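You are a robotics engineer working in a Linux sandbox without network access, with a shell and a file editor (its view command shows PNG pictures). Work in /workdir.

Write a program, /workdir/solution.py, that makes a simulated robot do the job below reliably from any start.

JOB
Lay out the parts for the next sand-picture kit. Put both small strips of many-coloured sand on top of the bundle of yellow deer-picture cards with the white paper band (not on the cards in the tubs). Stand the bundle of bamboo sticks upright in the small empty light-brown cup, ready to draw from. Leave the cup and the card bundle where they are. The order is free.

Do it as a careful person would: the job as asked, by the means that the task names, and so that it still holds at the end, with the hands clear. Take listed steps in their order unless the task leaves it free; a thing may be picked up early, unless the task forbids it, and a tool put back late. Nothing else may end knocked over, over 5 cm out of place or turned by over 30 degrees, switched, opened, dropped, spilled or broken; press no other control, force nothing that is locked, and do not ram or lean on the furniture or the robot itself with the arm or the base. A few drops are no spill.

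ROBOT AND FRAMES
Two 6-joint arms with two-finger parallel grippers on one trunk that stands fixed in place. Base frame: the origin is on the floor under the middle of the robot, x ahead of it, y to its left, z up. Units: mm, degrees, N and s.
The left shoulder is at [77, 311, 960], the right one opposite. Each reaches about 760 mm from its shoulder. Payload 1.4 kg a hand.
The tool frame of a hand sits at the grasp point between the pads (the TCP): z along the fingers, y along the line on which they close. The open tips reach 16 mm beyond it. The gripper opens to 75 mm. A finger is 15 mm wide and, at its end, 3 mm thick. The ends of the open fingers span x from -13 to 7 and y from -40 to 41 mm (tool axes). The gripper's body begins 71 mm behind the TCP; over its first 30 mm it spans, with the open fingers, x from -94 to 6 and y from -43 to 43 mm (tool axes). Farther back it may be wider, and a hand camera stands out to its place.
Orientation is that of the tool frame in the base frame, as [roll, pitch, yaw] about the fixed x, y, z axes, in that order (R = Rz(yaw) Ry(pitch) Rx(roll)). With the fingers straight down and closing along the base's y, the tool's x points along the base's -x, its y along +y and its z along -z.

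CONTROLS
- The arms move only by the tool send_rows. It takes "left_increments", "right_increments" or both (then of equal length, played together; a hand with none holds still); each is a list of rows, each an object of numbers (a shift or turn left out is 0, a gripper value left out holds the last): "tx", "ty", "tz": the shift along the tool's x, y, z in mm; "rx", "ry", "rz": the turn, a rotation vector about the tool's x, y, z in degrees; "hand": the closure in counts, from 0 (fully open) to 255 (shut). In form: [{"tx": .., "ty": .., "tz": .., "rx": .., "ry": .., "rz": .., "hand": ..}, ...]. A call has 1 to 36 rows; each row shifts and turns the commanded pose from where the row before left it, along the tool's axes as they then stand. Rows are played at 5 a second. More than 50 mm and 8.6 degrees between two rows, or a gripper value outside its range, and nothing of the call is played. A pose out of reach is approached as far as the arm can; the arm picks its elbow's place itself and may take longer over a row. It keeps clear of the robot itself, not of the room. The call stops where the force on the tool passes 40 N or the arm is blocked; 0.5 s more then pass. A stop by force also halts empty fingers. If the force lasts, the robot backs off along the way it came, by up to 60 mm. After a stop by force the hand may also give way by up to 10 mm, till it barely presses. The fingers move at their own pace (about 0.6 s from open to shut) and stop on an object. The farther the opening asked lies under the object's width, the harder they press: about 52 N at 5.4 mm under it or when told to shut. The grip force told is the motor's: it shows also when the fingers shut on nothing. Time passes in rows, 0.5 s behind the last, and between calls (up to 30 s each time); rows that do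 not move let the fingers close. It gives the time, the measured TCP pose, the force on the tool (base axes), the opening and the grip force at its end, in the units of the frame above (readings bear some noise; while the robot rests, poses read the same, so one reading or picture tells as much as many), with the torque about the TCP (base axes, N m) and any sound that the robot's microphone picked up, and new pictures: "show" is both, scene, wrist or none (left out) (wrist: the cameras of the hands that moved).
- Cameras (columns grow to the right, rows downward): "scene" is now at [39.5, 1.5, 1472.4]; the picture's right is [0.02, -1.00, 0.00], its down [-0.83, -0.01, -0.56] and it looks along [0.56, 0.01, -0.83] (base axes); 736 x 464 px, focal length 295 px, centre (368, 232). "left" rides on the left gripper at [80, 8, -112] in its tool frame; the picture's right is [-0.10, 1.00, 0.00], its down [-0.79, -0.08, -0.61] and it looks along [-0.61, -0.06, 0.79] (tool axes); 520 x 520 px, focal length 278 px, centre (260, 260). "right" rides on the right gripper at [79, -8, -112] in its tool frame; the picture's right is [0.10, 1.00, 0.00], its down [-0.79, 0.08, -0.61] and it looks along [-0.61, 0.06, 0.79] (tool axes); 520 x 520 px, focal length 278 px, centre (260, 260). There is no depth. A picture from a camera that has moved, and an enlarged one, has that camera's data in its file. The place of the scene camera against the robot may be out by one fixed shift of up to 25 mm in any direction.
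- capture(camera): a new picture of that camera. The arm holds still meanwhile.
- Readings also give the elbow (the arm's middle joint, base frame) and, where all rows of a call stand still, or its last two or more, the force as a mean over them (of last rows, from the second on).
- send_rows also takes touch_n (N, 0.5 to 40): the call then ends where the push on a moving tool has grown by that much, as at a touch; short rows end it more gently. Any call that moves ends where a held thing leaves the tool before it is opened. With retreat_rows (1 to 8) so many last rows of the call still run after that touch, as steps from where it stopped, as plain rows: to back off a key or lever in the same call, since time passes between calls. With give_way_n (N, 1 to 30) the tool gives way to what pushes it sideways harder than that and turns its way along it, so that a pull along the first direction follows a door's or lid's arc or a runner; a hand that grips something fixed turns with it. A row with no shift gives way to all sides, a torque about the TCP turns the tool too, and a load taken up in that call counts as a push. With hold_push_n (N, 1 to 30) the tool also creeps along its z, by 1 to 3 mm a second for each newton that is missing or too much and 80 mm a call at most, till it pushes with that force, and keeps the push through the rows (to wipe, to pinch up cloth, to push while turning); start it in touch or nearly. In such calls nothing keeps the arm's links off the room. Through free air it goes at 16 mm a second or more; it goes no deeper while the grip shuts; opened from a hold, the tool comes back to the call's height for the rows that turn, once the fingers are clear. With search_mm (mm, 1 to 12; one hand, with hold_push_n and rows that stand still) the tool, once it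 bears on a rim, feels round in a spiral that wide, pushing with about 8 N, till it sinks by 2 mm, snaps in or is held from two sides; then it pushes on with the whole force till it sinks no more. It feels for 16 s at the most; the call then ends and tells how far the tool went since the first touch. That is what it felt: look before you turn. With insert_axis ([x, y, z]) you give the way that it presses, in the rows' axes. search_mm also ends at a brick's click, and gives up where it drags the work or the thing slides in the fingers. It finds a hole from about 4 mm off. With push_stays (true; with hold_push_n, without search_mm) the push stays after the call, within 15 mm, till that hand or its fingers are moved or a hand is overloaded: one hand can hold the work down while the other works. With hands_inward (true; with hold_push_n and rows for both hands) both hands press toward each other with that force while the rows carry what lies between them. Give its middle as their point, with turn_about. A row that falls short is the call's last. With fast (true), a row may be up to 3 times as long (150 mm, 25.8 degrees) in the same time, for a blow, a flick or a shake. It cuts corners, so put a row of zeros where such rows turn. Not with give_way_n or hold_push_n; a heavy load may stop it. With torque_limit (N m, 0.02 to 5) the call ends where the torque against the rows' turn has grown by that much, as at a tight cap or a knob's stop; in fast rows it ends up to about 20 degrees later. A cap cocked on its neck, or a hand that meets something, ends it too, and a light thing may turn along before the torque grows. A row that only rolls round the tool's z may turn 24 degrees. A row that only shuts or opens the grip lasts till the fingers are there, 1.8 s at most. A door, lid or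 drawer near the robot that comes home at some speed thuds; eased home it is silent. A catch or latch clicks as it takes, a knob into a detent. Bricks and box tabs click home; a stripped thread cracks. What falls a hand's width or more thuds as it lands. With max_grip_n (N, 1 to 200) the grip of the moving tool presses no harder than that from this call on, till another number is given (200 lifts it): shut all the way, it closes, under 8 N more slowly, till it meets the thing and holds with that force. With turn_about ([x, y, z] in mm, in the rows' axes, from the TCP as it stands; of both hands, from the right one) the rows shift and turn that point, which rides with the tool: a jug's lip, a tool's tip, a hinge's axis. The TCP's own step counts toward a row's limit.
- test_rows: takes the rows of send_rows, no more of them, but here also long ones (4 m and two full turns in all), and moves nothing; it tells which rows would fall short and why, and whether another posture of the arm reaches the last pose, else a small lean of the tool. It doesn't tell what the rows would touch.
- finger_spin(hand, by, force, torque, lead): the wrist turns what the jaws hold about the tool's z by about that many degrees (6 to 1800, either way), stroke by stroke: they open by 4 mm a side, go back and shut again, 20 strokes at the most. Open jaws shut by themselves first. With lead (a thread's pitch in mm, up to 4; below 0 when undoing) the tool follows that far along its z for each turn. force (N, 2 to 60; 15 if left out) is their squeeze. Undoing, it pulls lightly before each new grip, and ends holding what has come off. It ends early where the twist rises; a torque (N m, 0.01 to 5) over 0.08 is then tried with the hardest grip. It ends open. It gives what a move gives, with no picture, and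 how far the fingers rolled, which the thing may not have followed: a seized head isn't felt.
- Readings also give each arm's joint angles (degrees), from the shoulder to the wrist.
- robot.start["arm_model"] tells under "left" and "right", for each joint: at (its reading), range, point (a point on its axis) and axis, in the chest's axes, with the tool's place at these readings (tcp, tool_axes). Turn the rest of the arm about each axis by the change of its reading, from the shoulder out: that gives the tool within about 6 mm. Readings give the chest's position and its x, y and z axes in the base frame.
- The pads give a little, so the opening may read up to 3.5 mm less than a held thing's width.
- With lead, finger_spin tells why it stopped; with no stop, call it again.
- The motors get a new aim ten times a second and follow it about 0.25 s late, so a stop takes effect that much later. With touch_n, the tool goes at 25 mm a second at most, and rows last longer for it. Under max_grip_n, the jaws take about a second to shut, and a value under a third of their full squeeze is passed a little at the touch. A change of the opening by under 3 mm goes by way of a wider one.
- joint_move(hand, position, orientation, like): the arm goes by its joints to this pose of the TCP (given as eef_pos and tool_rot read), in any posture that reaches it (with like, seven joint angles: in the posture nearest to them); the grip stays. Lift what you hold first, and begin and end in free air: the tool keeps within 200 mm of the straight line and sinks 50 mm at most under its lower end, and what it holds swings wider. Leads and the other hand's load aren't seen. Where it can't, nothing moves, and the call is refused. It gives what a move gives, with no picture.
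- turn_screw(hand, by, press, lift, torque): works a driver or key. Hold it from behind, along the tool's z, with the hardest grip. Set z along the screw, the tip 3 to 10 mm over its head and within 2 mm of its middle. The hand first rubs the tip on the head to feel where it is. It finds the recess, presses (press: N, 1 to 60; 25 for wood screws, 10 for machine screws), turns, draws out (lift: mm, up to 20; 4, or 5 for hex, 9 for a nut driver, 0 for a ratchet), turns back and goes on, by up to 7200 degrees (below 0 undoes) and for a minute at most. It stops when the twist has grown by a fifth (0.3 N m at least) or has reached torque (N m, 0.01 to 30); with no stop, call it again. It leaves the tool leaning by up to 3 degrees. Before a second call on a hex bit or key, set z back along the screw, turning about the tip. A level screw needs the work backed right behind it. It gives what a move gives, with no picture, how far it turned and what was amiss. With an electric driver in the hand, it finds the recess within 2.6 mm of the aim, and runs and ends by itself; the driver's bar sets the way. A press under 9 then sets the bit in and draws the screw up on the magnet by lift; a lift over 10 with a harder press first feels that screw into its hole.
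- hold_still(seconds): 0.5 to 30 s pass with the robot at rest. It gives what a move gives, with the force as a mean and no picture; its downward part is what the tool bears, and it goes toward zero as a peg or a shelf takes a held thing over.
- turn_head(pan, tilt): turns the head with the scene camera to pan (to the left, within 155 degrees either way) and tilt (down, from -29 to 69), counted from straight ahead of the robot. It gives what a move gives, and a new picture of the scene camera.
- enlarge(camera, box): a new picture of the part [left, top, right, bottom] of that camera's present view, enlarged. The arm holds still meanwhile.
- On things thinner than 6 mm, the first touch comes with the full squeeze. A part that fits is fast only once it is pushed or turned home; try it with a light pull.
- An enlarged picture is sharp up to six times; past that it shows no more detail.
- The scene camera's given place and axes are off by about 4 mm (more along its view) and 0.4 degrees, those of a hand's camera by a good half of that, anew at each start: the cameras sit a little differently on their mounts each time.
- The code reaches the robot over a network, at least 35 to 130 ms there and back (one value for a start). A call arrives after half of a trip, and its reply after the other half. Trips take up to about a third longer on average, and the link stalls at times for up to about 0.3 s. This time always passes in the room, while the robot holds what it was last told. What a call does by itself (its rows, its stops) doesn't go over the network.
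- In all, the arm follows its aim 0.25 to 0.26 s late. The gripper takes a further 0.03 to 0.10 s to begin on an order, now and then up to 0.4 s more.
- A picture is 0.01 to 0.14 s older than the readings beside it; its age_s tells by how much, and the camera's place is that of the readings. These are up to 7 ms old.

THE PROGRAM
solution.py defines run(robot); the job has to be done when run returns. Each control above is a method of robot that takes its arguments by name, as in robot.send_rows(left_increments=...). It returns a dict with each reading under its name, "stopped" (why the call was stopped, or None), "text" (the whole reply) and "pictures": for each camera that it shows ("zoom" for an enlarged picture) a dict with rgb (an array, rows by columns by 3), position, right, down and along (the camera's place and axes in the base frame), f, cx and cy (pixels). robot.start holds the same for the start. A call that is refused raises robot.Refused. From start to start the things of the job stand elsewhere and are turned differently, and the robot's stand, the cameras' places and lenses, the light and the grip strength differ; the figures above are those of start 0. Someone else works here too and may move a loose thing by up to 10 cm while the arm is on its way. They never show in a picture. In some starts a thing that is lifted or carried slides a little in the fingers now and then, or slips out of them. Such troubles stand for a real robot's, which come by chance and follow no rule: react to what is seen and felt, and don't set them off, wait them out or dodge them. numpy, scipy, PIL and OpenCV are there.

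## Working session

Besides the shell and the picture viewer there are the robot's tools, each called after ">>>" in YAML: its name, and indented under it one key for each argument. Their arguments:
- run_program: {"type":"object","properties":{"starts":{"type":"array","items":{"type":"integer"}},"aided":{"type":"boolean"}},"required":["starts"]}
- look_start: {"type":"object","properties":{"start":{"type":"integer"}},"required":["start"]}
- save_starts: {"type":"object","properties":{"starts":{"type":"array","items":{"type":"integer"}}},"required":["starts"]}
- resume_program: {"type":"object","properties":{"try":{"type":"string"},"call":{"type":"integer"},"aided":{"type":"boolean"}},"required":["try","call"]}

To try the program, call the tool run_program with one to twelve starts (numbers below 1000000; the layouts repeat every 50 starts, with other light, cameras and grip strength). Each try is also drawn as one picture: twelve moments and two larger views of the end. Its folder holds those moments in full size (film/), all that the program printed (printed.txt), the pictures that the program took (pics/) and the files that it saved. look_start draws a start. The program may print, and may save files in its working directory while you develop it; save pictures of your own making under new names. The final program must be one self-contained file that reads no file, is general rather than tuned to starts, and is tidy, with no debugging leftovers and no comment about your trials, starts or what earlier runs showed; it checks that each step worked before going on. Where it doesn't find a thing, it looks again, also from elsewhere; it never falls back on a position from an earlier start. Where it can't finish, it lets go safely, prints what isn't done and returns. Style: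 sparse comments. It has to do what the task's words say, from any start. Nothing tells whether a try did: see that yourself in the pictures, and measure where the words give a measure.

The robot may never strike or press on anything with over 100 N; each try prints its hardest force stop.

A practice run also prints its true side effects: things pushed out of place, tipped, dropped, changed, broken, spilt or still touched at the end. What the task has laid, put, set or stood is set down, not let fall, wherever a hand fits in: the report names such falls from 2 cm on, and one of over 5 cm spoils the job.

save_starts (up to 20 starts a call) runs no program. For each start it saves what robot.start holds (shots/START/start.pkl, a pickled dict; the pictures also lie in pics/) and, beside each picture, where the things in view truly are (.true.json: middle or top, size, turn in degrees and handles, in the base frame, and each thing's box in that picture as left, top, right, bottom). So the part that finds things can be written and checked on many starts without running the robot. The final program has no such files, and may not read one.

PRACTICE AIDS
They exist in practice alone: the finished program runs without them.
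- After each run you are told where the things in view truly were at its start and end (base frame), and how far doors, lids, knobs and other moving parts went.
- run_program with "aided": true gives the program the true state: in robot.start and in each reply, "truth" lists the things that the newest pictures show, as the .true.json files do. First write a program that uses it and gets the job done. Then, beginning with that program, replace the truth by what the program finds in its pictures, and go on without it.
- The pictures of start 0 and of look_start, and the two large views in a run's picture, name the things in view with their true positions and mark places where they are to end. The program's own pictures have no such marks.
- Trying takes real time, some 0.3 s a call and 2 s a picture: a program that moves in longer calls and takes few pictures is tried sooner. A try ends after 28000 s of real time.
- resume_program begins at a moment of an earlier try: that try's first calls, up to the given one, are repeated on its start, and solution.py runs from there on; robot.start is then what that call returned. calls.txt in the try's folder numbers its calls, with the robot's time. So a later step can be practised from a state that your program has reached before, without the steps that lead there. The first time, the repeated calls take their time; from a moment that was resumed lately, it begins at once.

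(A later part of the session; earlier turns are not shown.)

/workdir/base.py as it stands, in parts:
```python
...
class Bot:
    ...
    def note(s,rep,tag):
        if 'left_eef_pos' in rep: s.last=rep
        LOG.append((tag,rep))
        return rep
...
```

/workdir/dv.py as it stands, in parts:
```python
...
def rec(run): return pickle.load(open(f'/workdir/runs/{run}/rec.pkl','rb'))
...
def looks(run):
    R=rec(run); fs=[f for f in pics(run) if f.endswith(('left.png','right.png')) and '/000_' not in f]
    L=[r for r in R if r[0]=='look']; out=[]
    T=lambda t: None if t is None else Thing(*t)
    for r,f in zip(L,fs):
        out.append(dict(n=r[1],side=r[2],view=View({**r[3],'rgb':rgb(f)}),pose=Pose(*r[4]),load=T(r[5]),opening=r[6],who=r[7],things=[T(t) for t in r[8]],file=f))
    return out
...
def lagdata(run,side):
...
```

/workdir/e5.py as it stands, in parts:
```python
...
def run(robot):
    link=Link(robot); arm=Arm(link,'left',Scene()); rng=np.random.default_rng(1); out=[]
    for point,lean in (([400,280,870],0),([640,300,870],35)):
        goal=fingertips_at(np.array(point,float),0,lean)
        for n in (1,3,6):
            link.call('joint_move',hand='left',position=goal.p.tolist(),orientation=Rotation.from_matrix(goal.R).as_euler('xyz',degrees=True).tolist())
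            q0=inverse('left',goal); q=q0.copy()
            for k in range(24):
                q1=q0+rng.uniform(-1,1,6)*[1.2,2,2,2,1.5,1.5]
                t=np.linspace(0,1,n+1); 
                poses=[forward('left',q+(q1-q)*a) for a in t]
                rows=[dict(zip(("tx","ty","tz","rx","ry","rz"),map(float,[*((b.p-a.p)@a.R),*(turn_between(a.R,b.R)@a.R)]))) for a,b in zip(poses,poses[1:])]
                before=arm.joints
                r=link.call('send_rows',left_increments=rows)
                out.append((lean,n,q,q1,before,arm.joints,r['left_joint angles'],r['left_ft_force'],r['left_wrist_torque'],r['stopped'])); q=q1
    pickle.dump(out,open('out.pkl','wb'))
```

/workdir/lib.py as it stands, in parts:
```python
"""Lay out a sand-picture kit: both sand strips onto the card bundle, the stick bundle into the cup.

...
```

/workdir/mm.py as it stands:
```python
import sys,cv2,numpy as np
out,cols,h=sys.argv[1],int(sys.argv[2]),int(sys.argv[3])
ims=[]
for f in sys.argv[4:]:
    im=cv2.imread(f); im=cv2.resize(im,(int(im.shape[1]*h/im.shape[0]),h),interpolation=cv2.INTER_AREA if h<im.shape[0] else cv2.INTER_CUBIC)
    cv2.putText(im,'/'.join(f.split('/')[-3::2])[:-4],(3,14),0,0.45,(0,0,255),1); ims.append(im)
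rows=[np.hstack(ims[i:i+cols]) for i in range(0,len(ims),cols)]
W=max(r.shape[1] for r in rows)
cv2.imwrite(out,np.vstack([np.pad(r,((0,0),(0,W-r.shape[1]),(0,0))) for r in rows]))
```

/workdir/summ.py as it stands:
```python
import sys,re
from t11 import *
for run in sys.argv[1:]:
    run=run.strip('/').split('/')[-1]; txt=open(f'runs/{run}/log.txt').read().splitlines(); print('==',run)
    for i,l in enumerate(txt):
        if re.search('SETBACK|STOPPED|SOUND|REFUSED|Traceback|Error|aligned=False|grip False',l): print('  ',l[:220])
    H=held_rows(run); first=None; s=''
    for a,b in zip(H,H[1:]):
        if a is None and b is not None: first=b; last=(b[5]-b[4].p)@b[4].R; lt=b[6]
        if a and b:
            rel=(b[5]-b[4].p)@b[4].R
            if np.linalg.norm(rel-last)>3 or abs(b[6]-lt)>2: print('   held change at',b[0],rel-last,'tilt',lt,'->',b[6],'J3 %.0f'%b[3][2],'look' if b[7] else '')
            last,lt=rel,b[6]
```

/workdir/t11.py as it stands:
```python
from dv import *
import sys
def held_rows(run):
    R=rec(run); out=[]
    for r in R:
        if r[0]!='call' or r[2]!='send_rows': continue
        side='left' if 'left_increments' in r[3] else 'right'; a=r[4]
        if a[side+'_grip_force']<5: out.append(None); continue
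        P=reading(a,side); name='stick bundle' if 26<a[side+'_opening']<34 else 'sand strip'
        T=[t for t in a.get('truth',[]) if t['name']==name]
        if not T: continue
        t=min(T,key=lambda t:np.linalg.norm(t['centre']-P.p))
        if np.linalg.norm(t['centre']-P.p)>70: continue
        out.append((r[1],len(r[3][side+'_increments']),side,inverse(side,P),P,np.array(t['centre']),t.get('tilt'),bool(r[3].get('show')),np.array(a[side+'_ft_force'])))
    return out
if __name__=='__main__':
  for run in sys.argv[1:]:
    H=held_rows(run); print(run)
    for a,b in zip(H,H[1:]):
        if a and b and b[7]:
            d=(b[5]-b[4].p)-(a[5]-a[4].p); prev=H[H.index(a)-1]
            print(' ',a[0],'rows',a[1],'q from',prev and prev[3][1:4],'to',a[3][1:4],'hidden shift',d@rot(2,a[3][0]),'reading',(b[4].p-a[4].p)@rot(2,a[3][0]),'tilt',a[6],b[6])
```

```bash
cd /workdir; python3 summ.py runs/016_start*; grep -v "truth" runs/016_start5/log.txt | cut -c1-200 | head -120
```

```text
== 016_start1
   held change at 49 [ 3.2  0.6 -1.8] tilt 0 -> 1 J3 147 
   held change at 73 [-2.   2.3  0.2] tilt 1 -> 2 J3 137 
== 016_start17
   held change at 51 [ 1.4 -0.2  2.9] tilt 0 -> 4 J3 45 
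   held change at 52 [-0.4  4.6  0.1] tilt 4 -> 8 J3 121 
   held change at 54 [ 0.5 -1.4  0.7] tilt 8 -> 12 J3 123 
   held change at 57 [ 0.1  0.7 -1.4] tilt 11 -> 0 J3 124 
   held change at 80 [-3.9 -1.6  5.7] tilt 1 -> 3 J3 125 
   held change at 83 [-0.6  0.7 -0.9] tilt 3 -> 0 J3 127 
== 016_start22
       grip False o0.0
     !! SETBACK in take the fingers missed the sand strip
     !! SETBACK in take the fingers did not get down beside the sand strip
   held change at 20 [ 0.7  4.9 -1.5] tilt 1 -> 0 J3 85 
   held change at 86 [1.5 2.7 0. ] tilt 0 -> 0 J3 43 
   held change at 87 [-4.1 -2.5  2.7] tilt 0 -> 1 J3 129 
   held change at 115 [ 5.5 -6.4  2.5] tilt 0 -> 2 J3 81 
== 016_start24
   held change at 20 [ 5.6 -1.3 -1.9] tilt 2 -> 3 J3 102 
   held change at 48 [3.4 4.8 0.3] tilt 0 -> 0 J3 112 
   held change at 75 [ 6.3 -1.3  0.8] tilt 0 -> 1 J3 107 
== 016_start26
   held change at 20 [ 3.8 -3.6 -0.1] tilt 1 -> 1 J3 37 
   held change at 27 [-0.5  3.2  1.3] tilt 1 -> 1 J3 49 
   held change at 28 [ 0.  -3.2 -0.4] tilt 1 -> 1 J3 51 
   held change at 49 [-11.3   6.4   1.4] tilt 0 -> 0 J3 93 
   held change at 78 [ 2.9  9.8 -0.7] tilt 0 -> 0 J3 102 
== 016_start5
     !! SETBACK in move the left arm was stopped: out of reach
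     !! SETBACK in put the left arm did not get there
       grip False o0.0
     !! SETBACK in take the fingers missed the sand strip
       grip False o0.1
     !! SETBACK in take the fingers missed the sand strip
       grip False o0.2
     !! SETBACK in take the fingers missed the sand strip
       grip False o0.2
     !! SETBACK in take the fingers missed the sand strip
       grip False o0.0
     !! SETBACK in take the fingers missed the sand strip
       grip False o0.1
     !! SETBACK in take the fingers missed the sand strip
   held change at 22 [0.7 1.  3.8] tilt 1 -> 1 J3 38 
   held change at 52 [-0.3  2.3 -3.2] tilt 0 -> 1 J3 136 
   held change at 79 [ 2.7 -1.2  0.3] tilt 0 -> 7 J3 134 
   held change at 81 [ 1.6 -1.4 -4. ] tilt 7 -> 16 J3 135 
   held change at 85 [-5.   1.6 -1.8] tilt 20 -> 36 J3 114 
   held change at 86 [-1.  -1.3 -1.5] tilt 36 -> 47 J3 119 
  1 t4 l survey>park>travel                       via0 p[  42.  516. 1037.] err[ 1.  -0.7  1.3] tip260.3 F[-0.2  2.4  2.1] o74.6
  2 t8 r survey>park>travel                       via0 p[  39.5 -516.  1036.5] err[-1.5  0.7  0.8] tip259.8 F[ 1.  -2.6  0.5] o74.9
     find_cards cards [176.3 416.6 760. ] h159 z[  0.   0. 100.] sc0.97 seen0.28 0.5s
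     find_cup cup [271.6 191.  760. ] h0 z[  0.   0. 100.] sc0.97 seen1.04 0.4s
     find_sticks sticks [480.7 -41.4 760. ] h0 z[  0.   0. 100.] sc0.96 seen1.08 0.1s
     find_strips ['strip [333.4 409.3 760. ] h77 z[  0.   0. 100.] sc1.01 seen1.00', 'strip [235.3 530.1 760. ] h25 z[  0.   0. 100.] sc1.01 seen1.00']
     plan 24 slots ('right', Grasp(cost=0.7055999999999999, width=30.0, spare=36, turn=30, lean=21, ahead=0, height=49, skew=0.0)) 0.4s
  8 t18 r bring>look_at>travel                     via0 p[443.  -60.6 933. ] err[1.9 3.6 1.8] tip156.3 F[4.7 2.9 2.3] o74.9
  9 look#0 o74.9 aligned=True off[-1.2 -0.  -0.2 -0.6  0.8 -0.3  2.2 -5.7 -0.8] p[454.1 -74.8 932.8] shift[-5.1  2.9 -0.9] n1 0.2s
     find_sticks sticks [480.7 -41.8 760. ] h0 z[  0.   0. 100.] sc0.95 seen1.06 0.1s
     plan 24 slots ('right', Grasp(cost=0.7055999999999999, width=30.0, spare=36, turn=30, lean=21, ahead=0, height=49, skew=0.0)) 0.2s
 10 t21 r bring>take>travel                        via0 p[475.9 -44.5 880.5] err[-0.2 -0.1  2.6] tip103.6 F[ 1.2  0.1 -0.3] o74.9
 11 look#1 o74.9 aligned=True off[-1.1 -0.   0.2 -0.7  0.6 -0.1  3.3 -7.5 -0.6] p[475.5 -45.6 879.5] shift[-4.9  2.9 -0.7] n2 0.2s
     find_sticks sticks [480.4 -42.2 760. ] h0 z[  0.   0. 100.] sc0.92 seen1.03 0.1s
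 13 t24 r bring>take>settle>line                   via0 p[475.5 -46.9 854.6] err[-0.3 -2.   0.6] tip77.6 F[-4.1 -3.1  1.1] o66.1
 14 t25 r bring>take>settle>line                   via0 p[474.8 -45.8 853.4] err[-1.  -0.9 -0.5] tip76.5 F[-3.9 -2.3  0.7] o66.1
 15 t26 r bring>take>lower>line                    via0 p[476.2 -45.4 844.7] err[ 0.4 -0.5  1.2] tip67.7 F[ 0.9 -0.4  2. ] o66.1
 16 t27 r bring>take>lower>line                    via0 p[475.5 -45.5 835. ] err[-0.3 -0.6  0.3] tip58.0 F[0.9 0.1 2. ] o66.1
 17 t28 r bring>take>lower>line                    via0 p[476.7 -46.2 824.6] err[ 0.8 -1.3 -1.3] tip47.7 F[ 5.5  3.9 -0.1] o66.1
     lowered to -1.3
 18 t29 r bring>take>settle>line                   via0 p[475.  -45.4 825.1] err[-0.9 -0.5 -0.8] tip48.2 F[ 4.8  2.3 -1.3] o66.1
    grip True o28.9
 21 t35 r bring>take>lift                          via1 p[476.  -45.8 861.9] err[ 0.2 -1.  -1. ] tip84.9 F[-0.9 -1.1 -3.9] o28.9
 22 t39 r bring>put>travel                         via2 p[269.6 185.1 901.6] err[-0.6 -0.7 -2.2] tip124.7 F[-4.2 -9.  -2.3] o28.9
 23 look#2 o28.9 aligned=True off[ -0.3  -0.1   0.3  -0.1   1.2   0.3   7.2 -13.1  -2.2] p[266.4 179.  899.3] shift[-4.9  2.9 -0.7] n2 0.2s
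     find_cup cup [271.8 189.3 760. ] h0 z[  0.   0. 100.] sc0.97 seen0.78 0.1s
 24 t42 r bring>put>settle>line                    via0 p[269.4 182.7 882.4] err[-0.9 -1.5 -2.4] tip105.5 F[-1.3 -1.2  0.2] o28.9
 25 t43 r bring>put>lower>line                     via0 p[269.7 183.6 874. ] err[-0.6 -0.5  1.6] tip97.1 F[1.8 3.1 0.7] o28.9
 26 t44 r bring>put>lower>line                     via0 p[269.5 184.3 863.3] err[-0.8  0.1 -0.7] tip86.4 F[0.2 0.8 1.7] o28.9
 27 t46 r bring>put>lower>line                     via0 p[269.4 183.6 851.4] err[-1.  -0.6 -1.9] tip74.5 F[-4.1 -8.2  0.8] o28.9
 28 t47 r bring>put>lower>line                     via0 p[269.5 184.4 841.5] err[-0.9  0.3  0.1] tip64.6 F[-1.3  1.3  1.9] o28.9
 29 t48 r bring>put>lower>line                     via0 p[270.2 186.  832.2] err[-0.2  1.9  2.4] tip55.3 F[1.5 4.7 3.5] o28.9
 30 t49 r bring>put>lower>line                     via0 p[270.4 186.1 832.7] err[0.  2.  2.9] tip55.8 F[2.2 7.2 2.2] o28.9
     lowered to 2.9
 32 t53 r bring>put>lift                           via1 p[270.8 186.3 881.5] err[ 1.   0.4 -1.4] tip104.6 F[ -4.6 -10.6  -2.8] o42.2
 33 t60 r survey>park>travel                       via0 p[  44.5 -528.6 1033.4] err[0.4 0.2 0.8] tip256.7 F[ 0.7 -3.4  2.5] o42.2
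     find_cards cards [176.3 416.6 760. ] h159 z[  0.   0. 100.] sc0.97 seen0.28 0.4s
     find_cup cup [271.5 190.6 760. ] h0 z[  0.   0. 100.] sc0.86 seen1.04 0.4s
     find_sticks sticks [272.7 194.6 760. ] h0 z[  0.   0. 100.] sc0.87 seen1.07 0.1s
     find_strips ['strip [333.4 409.3 760. ] h77 z[  0.   0. 100.] sc1.01 seen1.00', 'strip [235.3 530.1 760. ] h25 z[  0.   0. 100.] sc1.01 seen1.00']
     card_slots 238 6.2s
     plan 238 slots ('left', Grasp(cost=0.0, width=np.float64(23.0), spare=20, turn=0, lean=0, ahead=0, height=0.5, skew=0)) 0.0s
 39 t72 l bring>look_at>travel                     via0 p[217.  520.9 911.6] err[-0.3 -0.7 -1.4] tip135.6 F[-1.5 -1.8  1.2] o74.6
 40 look#3 o74.6 aligned=True off[ -2.1  -0.2   0.3   0.4  -1.8   0.    7.8 -11.4   0.6] p[226.1 504.8 912.3] shiftNone n0 0.2s
     find_strips ['strip [235.2 530.7 760. ] h25 z[  0.   0. 100.] sc1.00 seen1.00', 'strip [333.6 409.6 760. ] h77 z[  0.   0. 100.] sc1.00 seen1.00']
     plan 238 slots ('left', Grasp(cost=0.5020661157024794, width=np.float64(23.0), spare=20, turn=0, lean=-9, ahead=0, height=0.5, skew=0)) 0.2s
 41 t74 l bring>take>travel                        via0 p[236.1 531.7 815.9] err[0.6 0.9 0.5] tip39.0 F[-0.8 -2.8  0.9] o74.6
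 42 look#4 o74.6 aligned=True off[ -2.8   0.2   0.    0.2  -1.6  -0.3   5.1 -11.6   1. ] p[238.5 529.8 814.5] shiftNone n0 0.2s
     find_strips ['strip [235.1 530.5 760. ] h25 z[  0.   0. 100.] sc1.00 seen1.00', 'strip [333.4 409.5 760. ] h78 z[  0.   0. 100.] sc1.00 seen1.00']
 44 t78 l bring>take>settle>line                   via0 p[233.2 526.5 792.7] err[-2.1 -4.2  1.3] tip15.7 F[-1.2 -2.6  3.2] o43.2
 45 t79 l bring>take>settle>line                   via0 p[234.8 528.8 791.3] err[-0.5 -1.8 -0.1] tip14.3 F[1.9 1.1 0. ] o43.2
 46 t80 l bring>take>lower>line                    via0 p[234.3 529.3 781.8] err[-1.  -1.3  0.5] tip4.8 F[1.6 0.4 1.8] o43.2
 47 t81 l bring>take>lower>line                    via0 p[234.9 529.8 779.4] err[-0.4 -0.8  3.5] tip2.4 F[1.9 0.8 5.2] o42.7
 48 t82 l bring>take>lower>line                    via0 p[234.9 530.  779.5] err[-0.4 -0.6  3.6] tip2.6 F[3.4 3.3 3.3] o42.7
     lowered to 3.6
    grip True o21.3
 51 t87 l bring>take>lift                          via1 p[235.2 529.3 816.6] err[ 0.2 -0.8  1.1] tip39.7 F[ 0.1 -0.5 -1.8] o21.3
 52 t89 l bring>put>travel                         via0 p[212.  428.7 830.5] err[ 0.7 -0.1  0.1] tip53.6 F[ 1.7  1.7 -0.3] o21.3
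 53 look#5 o21.3 aligned=True off[ -2.    0.5  -0.7   0.3  -2.1   0.    7.7 -14.8   1.3] p[215.4 430.8 832.5] shiftNone n0 0.2s
     find_cards cards [173.9 419.4 760. ] h159 z[  0.   0. 100.] sc0.98 seen0.65 0.1s
 54 t92 l bring>put>settle>line                    via0 p[207.4 430.3 810.3] err[-1.5 -1.3 -1.1] tip33.4 F[-0.1 -1.2  1.3] o21.3
 55 t92 l bring>put>settle>line                    via0 p[208.  430.6 811.3] err[-0.9 -1.1 -0.1] tip34.4 F[-0.6 -0.9 -2.1] o21.3
 56 t94 l bring>put>lower>line                     via0 p[207.9 431.1 800.7] err[-0.9 -0.5 -0.6] tip23.8 F[ 2.  -0.9  1.8] o21.3
 57 t94 l bring>put>lower>line                     via0 p[208.9 431.1 798.6] err[ 0.1 -0.6  2.2] tip21.7 F[-2.8 -2.9  5.8] o21.3
 58 t95 l bring>put>lower>line                     via0 p[208.7 431.5 798.6] err[-0.1 -0.2  2.2] tip21.7 F[ 0.1 -1.6  5.2] o21.3
     lowered to 2.2
 60 t98 l bring>put>lift                           via1 p[210.3 431.4 834.9] err[ 2.6  0.4 -0. ] tip58.0 F[ 0.7  0.2 -2.6] o34.6
 61 t103 l survey>park>travel                       via2 p[  49.6  502.7 1036.7] err[-0.8 -1.  -1.8] tip260.0 F[-1.5 -1.6 -1. ] o34.6
     find_cards cards [176.4 417.6 760. ] h160 z[  0.   0. 100.] sc0.95 seen0.28 0.4s
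     find_cup cup [271.5 190.6 760. ] h0 z[  0.   0. 100.] sc0.86 seen1.04 0.3s
     find_sticks sticks [272.8 194.6 760. ] h0 z[  0.   0. 100.] sc0.87 seen1.06 0.1s
     find_strips ['strip [333.4 409.4 760. ] h77 z[  0.   0. 100.] sc1.01 seen1.00', 'strip [211.4 433.8 780. ] h-24 z[  0.   0. 100.] sc0.93 seen1.00']
     card_slots 356 0.0s
     plan 356 slots ('left', Grasp(cost=2.1270661157024793, width=np.float64(23.0), spare=20, turn=0, lean=-9, ahead=13, height=0.5, skew=0)) 4.1s
 67 t113 l bring>look_at>travel                     via0 p[330.4 389.2 911.3] err[ 1.4 -0.6 -1.7] tip135.3 F[-0.3  1.   1.3] o74.4
 68 look#6 o74.4 aligned=True off[ -1.2   0.5   0.4  -0.9  -2.2   0.9  10.4 -15.2   2.8] p[329.9 392.7 907.9] shift[ 2.4 -1.4 -3.1] n1 0.2s
     find_strips ['strip [209.9 433.  780. ] h-20 z[  0.   0. 100.] sc1.00 seen1.00', 'strip [333.7 409.3 760. ] h77 z[  0.   0. 100.] sc0.99 seen1.00']
     plan 356 slots ('left', Grasp(cost=2.1270661157024793, width=np.float64(23.0), spare=20, turn=0, lean=-9, ahead=13, height=0.5, skew=0)) 3.4s
 69 t119 l bring>take>travel                        via0 p[338.6 424.8 815.8] err[2.  2.6 0.4] tip38.9 F[-2.4 -4.3  1.9] o74.4
 70 look#7 o74.4 aligned=True off[ -1.5   0.6   0.3  -1.2  -2.    0.9  10.  -15.5   2.4] p[340.4 423.9 814.9] shift[ 2.5 -1.5 -3.1] n2 0.2s
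     find_strips ['strip [333.6 409.3 760. ] h77 z[  0.   0. 100.] sc1.00 seen1.00']
 72 t124 l bring>take>settle>line                   via0 p[333.  421.4 789.9] err[-3.6 -0.8 -1.5] tip13.0 F[-0.2 -0.9 -0.2] o47.4
 73 t126 l bring>take>settle>line                   via0 p[337.  421.7 791.5] err[ 0.5 -0.5  0.1] tip14.6 F[-4.4 -1.8  0.2] o44.4
 74 t128 l bring>take>lower>line                    via0 p[337.2 422.7 781.9] err[0.6 0.5 0.4] tip5.0 F[-1.2 -1.1  3.5] o47.3
 75 t129 l bring>take>lower>line                    via0 p[335.9 423.1 776.4] err[-0.7  0.9  0.5] tip-0.5 F[-0.3 -0.9  2.6] o44.7
     lowered to 0.5
    grip True o21.9
 78 t134 l bring>take>lift                          via1 p[337.2 422.5 815.1] err[-0.4 -0.4  3. ] tip38.3 F[-1.5 -0.4 -2.7] o21.9
 79 t137 l bring>put>travel                         via0 p[178.1 453.2 834.8] err[26.9 12.9  4.4] tip58.3 F[ 9.5  3.2 -1.2] o21.9
 80 look#8 o21.9 aligned=True off[ -1.2   0.2   1.2  -1.3  -1.3   1.2  13.5 -14.3   0.4] p[180.8 449.7 832. ] shift[ 2.5 -1.5 -3.1] n2 0.1s
     find_cards cards [175.1 416.5 760. ] h161 z[  0.   0. 100.] sc0.86 seen0.26 0.2s
     coloured_share 0.97
 81 t140 l bring>put>settle>line                    via0 p[178.5 449.7 816.5] err[27.3  9.4  5.1] tip39.9 F[10.   0.3  4.1] o22.7
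 82 t142 l bring>put>settle>line                    via0 p[177.7 449.1 815.3] err[26.5  8.9  3.9] tip38.6 F[10.3  0.5  3.7] o22.7
 83 t144 l bring>put>settle>line                    via0 p[177.  449.1 814.4] err[25.8  8.9  3. ] tip37.7 F[12.1  1.8  3.8] o23.0
  !! SETBACK in move the left arm was stopped: out of reach
 85 t148 l free_hands>put>travel                    via0 p[179.7 479.3 791.5] err[-51.9 -32.1 -18.9] tip14.2 F[-2.5 -2.5  1.7] o21.5
  !! SETBACK in put the left arm did not get there
 86 t150 l free_hands>lower>line                    via0 p[134.6 460.1 785. ] err[-45.2 -19.2   3.7] tip8.2 F[1.1 1.2 5.3] o21.5
 87 t152 l free_hands>lower>line                    via0 p[140.2 460.8 784.5] err[-39.5 -18.6   3.3] tip7.7 F[-1.8 -1.4  0.3] o21.4
     lowered to 3.3
 89 t156 l free_hands>lift                          via1 p[125.5 455.4 831.5] err[-21.1  -9.6   0.8] tip55.0 F[-1.2  1.8 -1.6] o34.7
 90 t159 l survey>park>travel                       via0 p[  57.2  505.6 1038. ] err[2.8 1.  7.7] tip261.4 F[ 1.1  0.7 -1.8] o34.7
     find_cards None 0.2s
     find_cup cup [271.5 190.6 760. ] h0 z[  0.   0. 100.] sc0.86 seen1.04 0.3s
     find_sticks sticks [272.8 194.4 760. ] h0 z[  0.   0. 100.] sc0.88 seen1.06 0.1s
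     find_strips []
 96 t166 l survey>search>look_at>travel             via3 p[147.9 418.1 908.4] err[-9.2 -4.5 -1.6] tip132.0 F[-0.4  1.5  1.6] o74.4
 97 look#9 o74.4 aligned=True off[ -1.4  -0.1   0.8  -0.9  -1.7   0.8  11.7 -13.4   0. ] p[145.7 419.8 909.7] shift[ 2.5 -1.5 -3.1] n2 0.2s
     find_cards cards [140.7 413.4 760. ] h160 z[  0.   0. 100.] sc0.88 seen0.48 0.1s
     find_strips []
     find_strips ['strip [122.6 458.3 780. ] h58 z[  0.   0. 100.] sc0.87 seen1.00', 'strip [178.2 417.9 780. ] h-4 z[  0.   0. 100.] sc1.01 seen1.00']
 98 t171 l survey>search>park>travel                via0 p[  56.   504.9 1035.9] err[3.6 0.5 3.3] tip259.3 F[ 1.9 -5.1 -5.2] o74.4
     card_slots 276 0.0s
     plan 276 slots ('left', Grasp(cost=2.1270661157024793, width=np.float64(23.0), spare=20, turn=0, lean=-9, ahead=13, height=0.5, skew=0)) 2.2s
 99 t177 l bring>look_at>travel                     via2 p[100.  450.7 933.7] err[-3.5 -1.5  0.7] tip157.4 F[0.2 1.3 3.1] o74.4
100 look#10 o74.4 aligned=True off[ -1.3   0.2   0.8  -0.4  -1.8   0.8  11.4 -13.5   0.4] p[ 98.5 448.6 933.8] shift[ 2.5 -1.5 -3.1] n2 0.2s
     find_strips ['strip [121.  457.6 780. ] h61 z[  0.   0. 100.] sc0.83 seen1.00', 'strip [178.5 418.9 780. ] h-2 z[  0.   0. 100.] sc1.02 seen1.00']
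     plan 276 slots ('left', Grasp(cost=2.1270661157024793, width=np.float64(23.0), spare=20, turn=0, lean=-9, ahead=13, height=0.5, skew=0)) 1.9s
101 t183 l bring>take>travel                        via2 p[122.5 465.9 835.9] err[-4.9 -3.3  0.5] tip58.9 F[0.4 0.  2.3] o74.4
```

View /workdir/runs/016_start5/film.png

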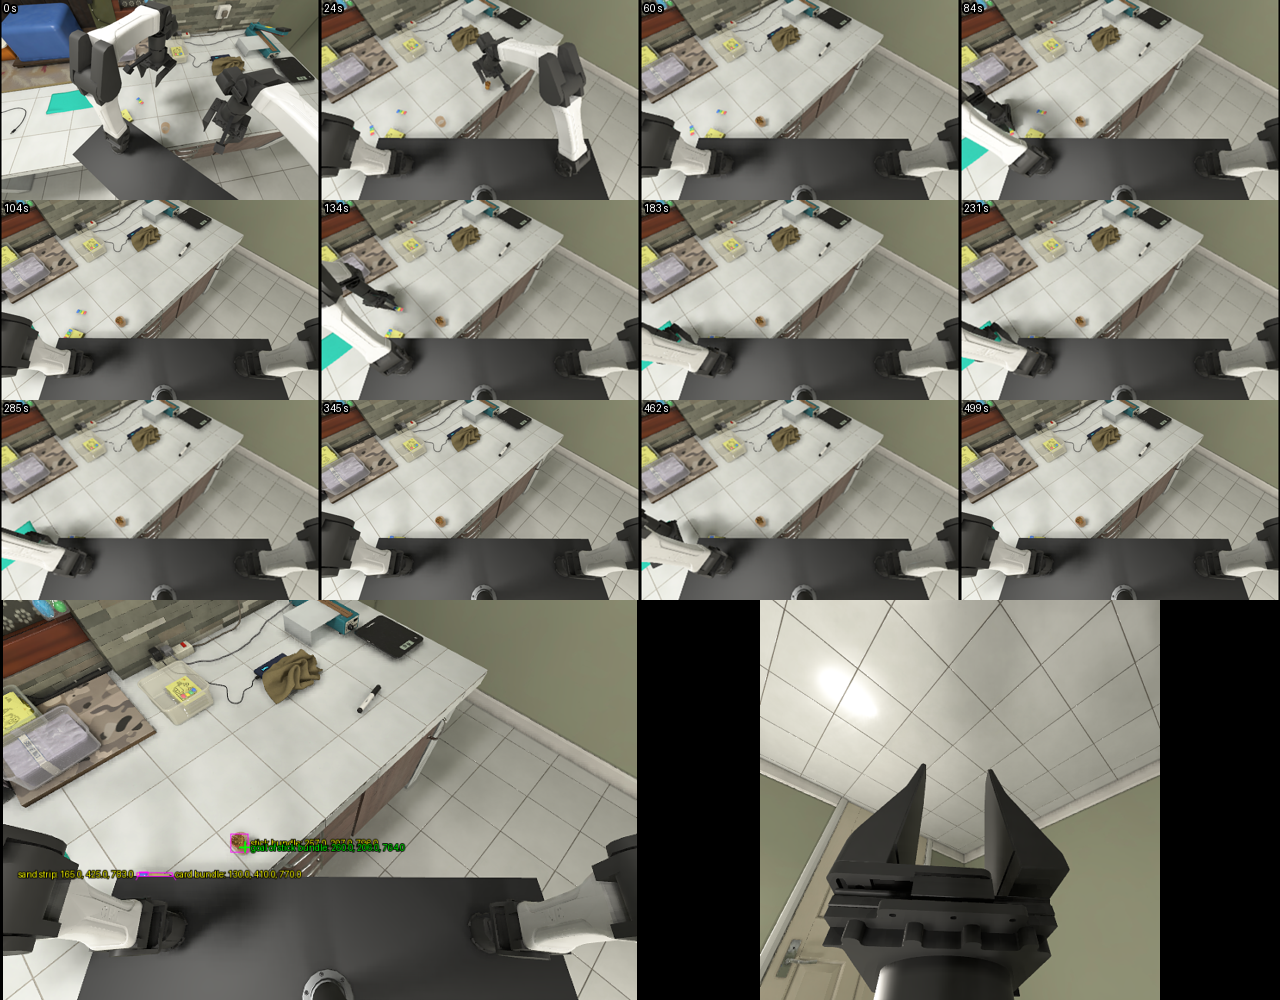

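```bash
cd /workdir; cat dv.py; python3 - <<'E'
from dv import *
R=rec('016_start5')
for r in R:
    if r[0]=='call' and 78<=r[1]<=90:
        a=r[4]; print(r[1], r[2], len(r[3].get('left_increments',[])), np.round(a['left_eef_pos'],1), np.round(a['left_tool_rot'],1), np.round(a['left_joint angles'],1), a['left_ft_force'])
        print('    ', a['text'][:400].replace('\n',' | '))
        print('    ', [(t['name'],t['centre'],t.get('yaw'),t.get('tilt')) for t in a.get('truth',[]) if t['name'] in('sand strip','card bundle')])
E
ls runs/016_start5/pics | head -60
```

```text
import pickle,glob,json,os,numpy as np,cv2
from lib import *
np.set_printoptions(precision=1,suppress=True,linewidth=220)
def rec(run): return pickle.load(open(f'/workdir/runs/{run}/rec.pkl','rb'))
def pics(run):
    return sorted(glob.glob(f'/workdir/runs/{run}/pics/*.png'))
def rgb(f): return cv2.imread(f)[:,:,::-1].copy()
def looks(run):
    R=rec(run); fs=[f for f in pics(run) if f.endswith(('left.png','right.png')) and '/000_' not in f]
    L=[r for r in R if r[0]=='look']; out=[]
    T=lambda t: None if t is None else Thing(*t)
    for r,f in zip(L,fs):
        out.append(dict(n=r[1],side=r[2],view=View({**r[3],'rgb':rgb(f)}),pose=Pose(*r[4]),load=T(r[5]),opening=r[6],who=r[7],things=[T(t) for t in r[8]],file=f))
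    return out
def scenes(run):
    R=rec(run); fs=[f for f in pics(run) if f.endswith('zoom.png')]; out=[]
    for i,r in enumerate([r for r in R if r[0]=='scene']):
        z=[rgb(f) for f in fs[4*i:4*i+4]]
        v=View({**r[2],'rgb':np.vstack([np.hstack(z[:2]),np.hstack(z[2:])])}); v.cover=v.silhouette(grid(*(PLATE + [[150, 0, 0], [12, 0, 0]]).T)); out.append(v)
    return out
def reading(r,side):
    return Pose(np.array(r[side+'_eef_pos']),Rotation.from_euler('xyz',r[side+'_tool_rot'],degrees=True).as_matrix())
def lagdata(run,side):
    s=int(run.split('start')[1]); st=pickle.load(open(f'/workdir/shots/{s%50}/start.pkl','rb'))
    cmd=reading(st,side); out=[]
    for r in rec(run):
        if r[0]=='call' and r[2]=='send_rows' and side+'_increments' in r[3]:
            for x in r[3][side+'_increments']:
                g=lambda *k:np.array([x.get(i,0) for i in k])
                cmd=Pose(cmd.p+cmd.R@g('tx','ty','tz'),cmd.R@turn(g('rx','ry','rz')))
            out.append((r[1],inverse(side,cmd),inverse(side,reading(r[4],side)),r[4]['stopped']))
    return out
78 send_rows 6 [326.7 439.5 819.4] [-178.8  -10.4 -100.7] [-37.5  29.4   0.  108.6  49.1  82.2  41.5] [-1.5, -0.4, -2.7]
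     clock: 134.3 | left_eef_pos: [326.7, 439.5, 819.4] | left_tool_rot: [-178.8, -10.4, -100.7] | left_ft_force: [-1.5, -0.4, -2.7] | left_wrist_torque: [0.02, -0.05, 0.01] | left_opening: 21.9 | left_grip_force: 10.3 | left_joint angles: [-37.5, 29.4, 0.0, 108.6, 49.1, 82.2, 41.5] | left_elbow: [178.0, 391.6, 1189.6] | right_eef_pos: [40.6, -515.0, 1035.7] | right_tool_rot: [-179.8, 10.3, 84.4] | right_ft_force: [0.5, -1.
     [('sand strip', [197.0, 447.0, 783.0], -20.0, 0), ('card bundle', [162.0, 434.0, 770.0], -20.0, 0), ('sand strip', [320.0, 423.0, 802.0], 77.0, 0)]
79 send_rows 9 [169.1 468.  837.6] [-172.3   -6.7  -90.5] [-69.3   6.7   0.  134.2  42.7  80.5  20.4] [9.5, 3.2, -1.2]
     clock: 136.7 | left_eef_pos: [169.1, 468.0, 837.6] | left_tool_rot: [-172.3, -6.7, -90.5] | left_ft_force: [9.5, 3.2, -1.2] | left_wrist_torque: [0.01, 0.03, 0.32] | left_opening: 21.9 | left_grip_force: 11.3 | left_joint angles: [-69.3, 6.7, 0.0, 134.2, 42.7, 80.5, 20.4] | left_elbow: [77.9, 347.7, 1221.0] | right_eef_pos: [40.7, -515.0, 1035.7] | right_tool_rot: [-179.8, 10.3, 84.4] | right_ft_force: [0.5, -0.8, -0.3
     [('sand strip', [197.0, 447.0, 783.0], -20.0, 0), ('card bundle', [162.0, 434.0, 770.0], -20.0, 0), ('sand strip', [169.0, 449.0, 819.0], 91.0, 7)]
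80 send_rows 1 [169.2 468.  837.6] [-172.3   -6.7  -90.5] [-69.3   6.7   0.  134.2  42.7  80.5  20.4] [9.2, 2.5, -0.8]
     clock: 137.5 | left_eef_pos: [169.2, 468.0, 837.6] | left_tool_rot: [-172.3, -6.7, -90.5] | left_ft_force: [9.2, 2.5, -0.8] | left_mean force: [8.88, 2.62, -0.4] | left_wrist_torque: [0.0, 0.07, 0.31] | left_opening: 21.9 | left_grip_force: 11.1 | left_joint angles: [-69.3, 6.7, 0.0, 134.2, 42.7, 80.5, 20.4] | left_elbow: [77.9, 347.7, 1221.0] | right_eef_pos: [40.7, -515.0, 1035.7] | right_tool_rot: [-179.8, 10.3, 84.
     [('sand strip', [197.0, 447.0, 783.0], -20.0, 0), ('card bundle', [162.0, 434.0, 770.0], -20.0, 0), ('sand strip', [169.0, 449.0, 819.0], 91.0, 7)]
81 send_rows 7 [167.  468.4 821.9] [-172.    -7.8  -89.8] [-70.3  10.    0.  135.2  39.4  79.8  20. ] [10.0, 0.3, 4.1]
     clock: 139.8 | left_eef_pos: [167.0, 468.4, 821.9] | left_tool_rot: [-172.0, -7.8, -89.8] | left_ft_force: [10.0, 0.3, 4.1] | left_wrist_torque: [-0.09, 0.06, 0.35] | left_opening: 22.7 | left_grip_force: 17.2 | left_joint angles: [-70.3, 10.0, 0.0, 135.2, 39.4, 79.8, 20.0] | left_elbow: [83.1, 361.1, 1220.7] | right_eef_pos: [40.6, -515.0, 1035.8] | right_tool_rot: [-179.8, 10.3, 84.4] | right_ft_force: [0.0, -1.3, -0
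     [('sand strip', [197.0, 447.0, 783.0], -20.0, 0), ('card bundle', [162.0, 434.0, 770.0], -20.0, 0), ('sand strip', [168.0, 448.0, 808.0], 94.0, 16)]
82 send_rows 7 [166.2 467.9 820.6] [-171.9   -8.1  -90.1] [-70.5  10.4   0.  135.3  39.3  79.7  19.5] [10.3, 0.5, 3.7]
     clock: 141.8 | left_eef_pos: [166.2, 467.9, 820.6] | left_tool_rot: [-171.9, -8.1, -90.1] | left_ft_force: [10.3, 0.5, 3.7] | left_wrist_torque: [-0.06, -0.16, 0.42] | left_opening: 22.7 | left_grip_force: 17.1 | left_joint angles: [-70.5, 10.4, 0.0, 135.3, 39.3, 79.7, 19.5] | left_elbow: [82.3, 365.3, 1221.3] | right_eef_pos: [40.6, -514.9, 1035.8] | right_tool_rot: [-179.8, 10.3, 84.4] | right_ft_force: [0.6, -0.2, 0
     [('sand strip', [197.0, 447.0, 783.0], -20.0, 0), ('card bundle', [162.0, 434.0, 770.0], -20.0, 0), ('sand strip', [168.0, 448.0, 807.0], 93.0, 18)]
83 send_rows 6 [165.5 467.9 819.7] [-172.1   -8.   -90.3] [-70.6  10.4   0.  135.4  39.   79.9  19.3] [12.1, 1.8, 3.8]
     clock: 143.6 | left_eef_pos: [165.5, 467.9, 819.7] | left_tool_rot: [-172.1, -8.0, -90.3] | left_ft_force: [12.1, 1.8, 3.8] | left_wrist_torque: [-0.13, -0.12, 0.35] | left_opening: 23.0 | left_grip_force: 17.8 | left_joint angles: [-70.6, 10.4, 0.0, 135.4, 39.0, 79.9, 19.3] | left_elbow: [82.3, 365.3, 1221.3] | right_eef_pos: [40.6, -514.9, 1035.8] | right_tool_rot: [-179.8, 10.3, 84.4] | right_ft_force: [0.1, -1.1, 0
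     [('sand strip', [197.0, 447.0, 783.0], -20.0, 0), ('card bundle', [162.0, 434.0, 770.0], -20.0, 0), ('sand strip', [167.0, 448.0, 806.0], 94.0, 19)]
84 send_rows 6 [165.  468.  818.9] [-172.3   -7.9  -90.3] [-70.5  10.5   0.  135.5  38.9  80.1  19.3] [11.6, 2.9, 3.5]
     clock: 145.4 | left_eef_pos: [165.0, 468.0, 818.9] | left_tool_rot: [-172.3, -7.9, -90.3] | left_ft_force: [11.6, 2.9, 3.5] | left_wrist_torque: [-0.12, -0.12, 0.41] | left_opening: 23.0 | left_grip_force: 19.4 | left_joint angles: [-70.5, 10.5, 0.0, 135.5, 38.9, 80.1, 19.3] | left_elbow: [82.3, 365.3, 1221.3] | left hand out of reach, approached as far as the arm can: row 6 (row 6: the arm would meet the robot's b
     [('sand strip', [197.0, 447.0, 783.0], -20.0, 0), ('card bundle', [162.0, 434.0, 770.0], -20.0, 0), ('sand strip', [167.0, 448.0, 806.0], 95.0, 20)]
85 send_rows 5 [167.9 496.4 795.3] [ 171.5  -19.8 -121.5] [-56.   33.5   0.  114.4  52.3  97.6   2.3] [-2.5, -2.5, 1.7]
     clock: 147.6 | left_eef_pos: [167.9, 496.4, 795.3] | left_tool_rot: [171.5, -19.8, -121.5] | left_ft_force: [-2.5, -2.5, 1.7] | left_wrist_torque: [-0.1, 0.0, 0.08] | left_opening: 21.5 | left_grip_force: 14.8 | left_joint angles: [-56.0, 33.5, 0.0, 114.4, 52.3, 97.6, 2.3] | left_elbow: [152.6, 437.2, 1179.6] | right_eef_pos: [40.6, -514.9, 1035.8] | right_tool_rot: [-179.8, 10.3, 84.4] | right_ft_force: [1.2, -0.2, 0.
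     [('sand strip', [201.0, 439.0, 783.0], -17.0, 0), ('card bundle', [162.0, 434.0, 770.0], -20.0, 0), ('sand strip', [156.0, 484.0, 787.0], 57.0, 36)]
86 send_rows 8 [123.1 476.4 787.6] [ 163.7  -28.6 -123.5] [-56.1  36.9   0.  119.3  52.6 106.1   0.4] [1.1, 1.2, 5.3]
     clock: 149.8 | left_eef_pos: [123.1, 476.4, 787.6] | left_tool_rot: [163.7, -28.6, -123.5] | left_ft_force: [1.1, 1.2, 5.3] | left_wrist_torque: [-0.01, -0.01, 0.02] | left_opening: 21.5 | left_grip_force: 14.8 | left_joint angles: [-56.1, 36.9, 0.0, 119.3, 52.6, 106.1, 0.4] | left_elbow: [160.9, 448.6, 1173.6] | right_eef_pos: [40.6, -514.9, 1035.8] | right_tool_rot: [-179.8, 10.3, 84.4] | right_ft_force: [0.8, -1.6, 
     [('sand strip', [169.0, 427.0, 783.0], -3.0, 0), ('card bundle', [132.0, 413.0, 770.0], -7.0, 0), ('sand strip', [111.0, 465.0, 783.0], 57.0, 47)]
87 send_rows 9 [128.8 477.2 787.3] [ 164.7  -27.6 -123.3] [-55.9  36.5   0.  118.9  52.4 104.9   0.7] [-1.8, -1.4, 0.3]
     clock: 152.2 | left_eef_pos: [128.8, 477.2, 787.3] | left_tool_rot: [164.7, -27.6, -123.3] | left_ft_force: [-1.8, -1.4, 0.3] | left_wrist_torque: [0.0, 0.03, -0.08] | left_opening: 21.4 | left_grip_force: 15.2 | left_joint angles: [-55.9, 36.5, 0.0, 118.9, 52.4, 104.9, 0.7] | left_elbow: [158.0, 448.8, 1172.4] | right_eef_pos: [40.8, -514.9, 1035.7] | right_tool_rot: [-179.8, 10.3, 84.4] | right_ft_force: [0.3, 0.2, 0
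     [('sand strip', [166.0, 426.0, 783.0], -1.0, 0), ('card bundle', [130.0, 410.0, 770.0], -4.0, 0), ('sand strip', [115.0, 466.0, 783.0], 57.0, 46)]
88 send_rows 1 [135.1 481.6 783.6] [ 165.9  -25.8 -123.3] [-56.   36.5   0.  118.4  51.1 103.8   0.7] [-1.0, -0.4, -0.1]
     clock: 153.5 | left_eef_pos: [135.1, 481.6, 783.6] | left_tool_rot: [165.9, -25.8, -123.3] | left_ft_force: [-1.0, -0.4, -0.1] | left_mean force: [-0.92, -0.84, 0.04] | left_wrist_torque: [0.03, -0.04, -0.03] | left_opening: 34.7 | left_grip_force: 0.1 | left_joint angles: [-56.0, 36.5, 0.0, 118.4, 51.1, 103.8, 0.7] | left_elbow: [158.0, 448.8, 1172.4] | right_eef_pos: [40.8, -514.9, 1035.7] | right_tool_rot: [-179.8, 
     [('sand strip', [166.0, 426.0, 783.0], -1.0, 0), ('card bundle', [130.0, 410.0, 770.0], -4.0, 0), ('sand strip', [112.0, 471.0, 774.0], 53.0, 24)]
89 send_rows 11 [113.7 470.9 834.5] [ 161.2  -30.8 -124. ] [-55.5  29.6   0.  119.3  62.  108.6   0.5] [-1.2, 1.8, -1.6]
     clock: 156.3 | left_eef_pos: [113.7, 470.9, 834.5] | left_tool_rot: [161.2, -30.8, -124.0] | left_ft_force: [-1.2, 1.8, -1.6] | left_wrist_torque: [0.08, -0.03, -0.02] | left_opening: 34.7 | left_grip_force: 0.1 | left_joint angles: [-55.5, 29.6, 0.0, 119.3, 62.0, 108.6, 0.5] | left_elbow: [144.4, 423.9, 1190.7] | right_eef_pos: [40.8, -514.9, 1035.7] | right_tool_rot: [-179.8, 10.3, 84.4] | right_ft_force: [-0.3, -1.2
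     [('sand strip', [165.0, 425.0, 783.0], -1.0, 0), ('card bundle', [130.0, 410.0, 770.0], -4.0, 0), ('sand strip', [111.0, 473.0, 774.0], 53.0, 22)]
90 send_rows 10 [  43.6  517.4 1043. ] [174.9   9.2 -88.6] [-90.5  -8.8   0.   97.5  82.3  95.2   0.8] [1.1, 0.7, -1.8]
     clock: 158.9 | left_eef_pos: [43.6, 517.4, 1043.0] | left_tool_rot: [174.9, 9.2, -88.6] | left_ft_force: [1.1, 0.7, -1.8] | left_wrist_torque: [0.06, 0.0, 0.04] | left_opening: 34.7 | left_grip_force: 0.0 | left_joint angles: [-90.5, -8.8, 0.0, 97.5, 82.3, 95.2, 0.8] | left_elbow: [60.9, 280.4, 1221.8] | right_eef_pos: [40.8, -514.9, 1035.7] | right_tool_rot: [-179.8, 10.3, 84.4] | right_ft_force: [0.1, -0.6, -0.5] | rig
     [('sand strip', [165.0, 425.0, 783.0], -1.0, 0), ('card bundle', [130.0, 410.0, 770.0], -4.0, 0), ('sand strip', [111.0, 473.0, 774.0], 53.0, 22)]
000_left.json
000_left.png
000_right.json
000_right.png
000_scene.json
000_scene.png
004_scene.json
004_scene.png
005_zoom.json
005_zoom.png
006_zoom.json
006_zoom.png
007_zoom.json
007_zoom.png
008_zoom.json
008_zoom.png
011_right.json
011_right.png
013_right.json
013_right.png
028_right.json
028_right.png
043_scene.json
043_scene.png
044_zoom.json
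044_zoom.png
045_zoom.json
045_zoom.png
046_zoom.json
046_zoom.png
047_zoom.json
047_zoom.png
050_left.json
050_left.png
052_left.json
052_left.png
065_left.json
065_left.png
077_scene.json
077_scene.png
078_zoom.json
078_zoom.png
079_zoom.json
079_zoom.png
080_zoom.json
080_zoom.png
081_zoom.json
081_zoom.png
084_left.json
084_left.png
086_left.json
086_left.png
099_left.json
099_left.png
113_scene.json
113_scene.png
114_zoom.json
114_zoom.png
115_zoom.json
115_zoom.png
```

```bash
cd /workdir; python3 mm.py v/m.png 3 420 runs/016_start5/pics/050_left.png runs/016_start5/pics/065_left.png runs/016_start5/pics/099_left.png; python3 - <<'E'
from dv import *
R=rec('016_start5')
for r in R:
    if r[0]=='call' and r[1] in (84,): print(r[4]['text'][300:900])
for n,c,q,st in lagdata('016_start5','left'):
    if 50<=n<=90: print(n,c,q,c-q)
L=looks('016_start5')
l=L[8]; print(l['pose'].p, l['pose'].R*100, l['load'].foot, l['load'].axes)
E
```

```text
 hand out of reach, approached as far as the arm can: row 6 (row 6: the arm would meet the robot's body; short by 4.0 mm and 1.0 degrees)
right_eef_pos: [40.6, -514.9, 1035.8]
right_tool_rot: [-179.8, 10.3, 84.4]
right_ft_force: [-0.3, -0.5, 0.9]
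right_wrist_torque: [-0.04, 0.0, -0.01]
right_opening: 42.2
right_grip_force: 0.1
right_joint angles: [-95.1, -10.6, 0.0, 100.5, 79.9, 90.3, 0.6]
right_elbow: [63.6, -268.5, 1222.1]
left joints allow a turn about the tool's z of: [0.0, -10.0]
chest position: [0.0, 0.0, 960.0]
chest axes: [[1.0, 0.0, 0.0], [0.0, 1.0, 0.0], [0.0, 0.0, 1.0]]
head pan, ti
50 [ 52.2  37.2 108.2  43.   -2.   24.2] [ 52.2  36.2 107.7  44.   -2.1  24.1] [ 0.   1.   0.4 -1.   0.   0.1]
51 [ 52.2  30.4 105.5  51.   -2.   24.1] [ 52.1  31.1 105.9  50.8  -2.1  24. ] [ 0.1 -0.8 -0.4  0.2  0.   0.1]
52 [ 31.2   6.1 136.8  41.7  -5.6  50.2] [ 31.4   6.7 136.4  41.7  -5.2  50. ] [-0.2 -0.6  0.3  0.  -0.4  0.2]
53 [ 31.2   6.1 136.8  41.7  -5.6  50.2] [ 31.5   6.8 136.4  41.8  -5.1  50. ] [-0.3 -0.7  0.3 -0.  -0.4  0.1]
54 [ 32.7  10.7 139.6  36.2  -4.8  51.5] [ 32.3  10.1 139.4  36.3  -5.1  51.2] [ 0.4  0.7  0.2 -0.1  0.3  0.3]
55 [ 32.7   9.9 138.7  36.8  -4.8  51.1] [ 32.5   9.9 139.2  36.6  -4.9  51.2] [ 0.2 -0.  -0.5  0.2  0.1 -0.1]
56 [ 32.6  12.7 140.2  33.5  -5.   51.1] [ 32.6  12.  140.   33.7  -4.9  51.3] [ 0.   0.7  0.2 -0.2 -0.1 -0.2]
57 [ 32.5  13.7 140.2  32.2  -5.   51. ] [ 32.4  12.7 139.8  33.3  -5.1  50.8] [ 0.1  1.   0.4 -1.1  0.1  0.1]
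58 [ 32.8  13.6 140.4  32.   -4.8  51.4] [ 32.6  12.7 139.8  33.3  -5.   51.1] [ 0.2  0.9  0.6 -1.3  0.1  0.4]
59 [ 32.8  13.6 140.4  32.   -4.8  51.4] [ 32.6  12.6 139.9  33.5  -4.9  51.1] [ 0.1  1.   0.5 -1.5  0.1  0.4]
60 [ 32.6   5.3 136.3  43.   -4.9  51.1] [ 32.3   5.7 136.9  42.5  -5.   50.9] [ 0.3 -0.5 -0.6  0.5  0.1  0.2]
61 [ 95.   -9.3 100.3  79.6   0.   -0. ] [ 95.5 -10.  100.4  79.9   0.5   0.5] [-0.5  0.8 -0.2 -0.2 -0.5 -0.5]
67 [ 30.4  10.4 110.6  59.7   2.3 -49. ] [ 30.5   9.8 110.2  60.    2.1 -49.2] [-0.   0.6  0.4 -0.3  0.2  0.1]
68 [ 30.4  10.4 110.6  59.7   2.3 -49. ] [ 30.5   9.8 110.2  60.    2.1 -49.2] [-0.   0.6  0.4 -0.3  0.2  0.1]
69 [ 37.7  30.2 108.3  48.2   8.3 -41.3] [ 37.4  29.4 108.5  48.4   8.  -41.5] [ 0.3  0.8 -0.2 -0.3  0.3  0.3]
70 [ 37.7  30.2 108.3  48.2   8.3 -41.3] [ 37.5  29.3 108.5  48.4   8.1 -41.5] [ 0.2  0.9 -0.2 -0.2  0.3  0.2]
71 [ 37.7  30.2 108.3  48.2   8.3 -41.3] [ 37.5  29.7 108.5  48.2   8.2 -41.4] [ 0.2  0.5 -0.2 -0.1  0.2  0.2]
72 [ 37.6  33.  110.7  44.2   7.4 -41.7] [ 37.7  32.4 110.7  44.5   7.5 -41.8] [-0.1  0.6 -0.  -0.2 -0.2  0.1]
73 [ 37.4  32.2 109.7  44.6   8.  -41.3] [ 37.3  32.4 110.2  44.4   7.7 -41.5] [ 0.1 -0.2 -0.5  0.1  0.2  0.2]
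74 [ 37.7  34.4 111.   42.4   7.9 -41.5] [ 37.5  33.8 110.6  42.6   7.8 -41.7] [ 0.2  0.6  0.4 -0.3  0.1  0.2]
75 [ 37.6  35.2 111.1  41.3   7.9 -41.3] [ 37.6  34.8 110.6  42.1   7.6 -41.4] [ 0.   0.4  0.6 -0.8  0.2  0.1]
76 [ 37.6  35.2 111.1  41.3   7.9 -41.3] [ 37.6  34.8 110.6  41.7   8.  -41.4] [ 0.   0.4  0.5 -0.4 -0.1  0.1]
77 [ 37.6  35.2 111.1  41.3   7.9 -41.3] [ 37.6  34.8 110.6  41.7   8.  -41.4] [ 0.   0.4  0.5 -0.4 -0.1  0.1]
78 [ 37.6  28.7 108.   49.3   7.6 -41.4] [ 37.5  29.3 108.7  49.    7.8 -41.5] [ 0.1 -0.6 -0.6  0.3 -0.2  0.1]
79 [ 70.6   6.7 135.2  46.1   3.7 -16.7] [ 69.3   6.7 134.2  42.7   9.5 -20.4] [ 1.3  0.1  1.   3.3 -5.8  3.7]
80 [ 70.6   6.7 135.2  46.1   3.7 -16.7] [ 69.3   6.7 134.2  42.7   9.5 -20.4] [ 1.3  0.1  1.   3.3 -5.8  3.7]
81 [ 71.4  11.5 136.7  42.4   1.5 -15.4] [ 70.4  10.  135.3  39.4  10.2 -20. ] [ 1.1  1.5  1.4  3.  -8.6  4.6]
82 [ 71.6  11.7 137.   43.5  -0.2 -14.6] [ 70.5  10.4 135.3  39.3  10.3 -19.5] [  1.    1.3   1.7   4.3 -10.5   4.9]
83 [ 71.6  11.8 137.2  44.   -1.9 -13.9] [ 70.5  10.5 135.4  39.1  10.1 -19.3] [  1.1   1.3   1.8   5.  -11.9   5.4]
84 [ 71.7  11.8 137.4  44.6  -3.5 -13.3] [ 70.5  10.6 135.5  38.9   9.9 -19.3] [  1.2   1.3   1.9   5.7 -13.4   6. ]
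85 [ 55.7  34.4 114.3  51.8  -9.2  -1.9] [ 56.   33.5 114.4  52.3  -7.6  -2.4] [-0.4  0.9 -0.1 -0.4 -1.6  0.5]
86 [ 56.3  38.7 120.4  49.7 -16.8  -0.2] [ 56.1  36.9 119.2  52.6 -16.1  -0.3] [ 0.2  1.8  1.1 -2.9 -0.7  0.2]
87 [ 55.7  36.5 118.4  49.3 -14.   -0.9] [ 55.9  36.5 118.9  52.4 -14.9  -0.7] [-0.2  0.  -0.4 -3.1  1.  -0.2]
88 [ 55.7  36.5 118.4  49.3 -14.   -0.9] [ 56.   36.4 118.4  51.1 -13.8  -0.6] [-0.3  0.1  0.  -1.8 -0.2 -0.3]
89 [ 55.2  29.3 119.4  62.3 -19.6  -0.5] [ 55.5  29.6 119.3  62.  -18.5  -0.5] [-0.2 -0.3  0.   0.3 -1.1  0. ]
90 [89.3 -9.  96.7 82.8 -6.3 -1.5] [90.5 -8.8 97.5 82.2 -5.2 -0.9] [-1.2 -0.2 -0.8  0.6 -1.  -0.6]
[180.8 449.7 832. ] [[ -4.9 -99.3  11. ]
 [-99.3   3.7 -11.3]
 [ 10.8 -11.4 -98.7]] [10.4  0.  19.3] [[-1.  -0.   0.2]
 [ 0.   1.   0. ]
 [-0.2 -0.  -1. ]]
```

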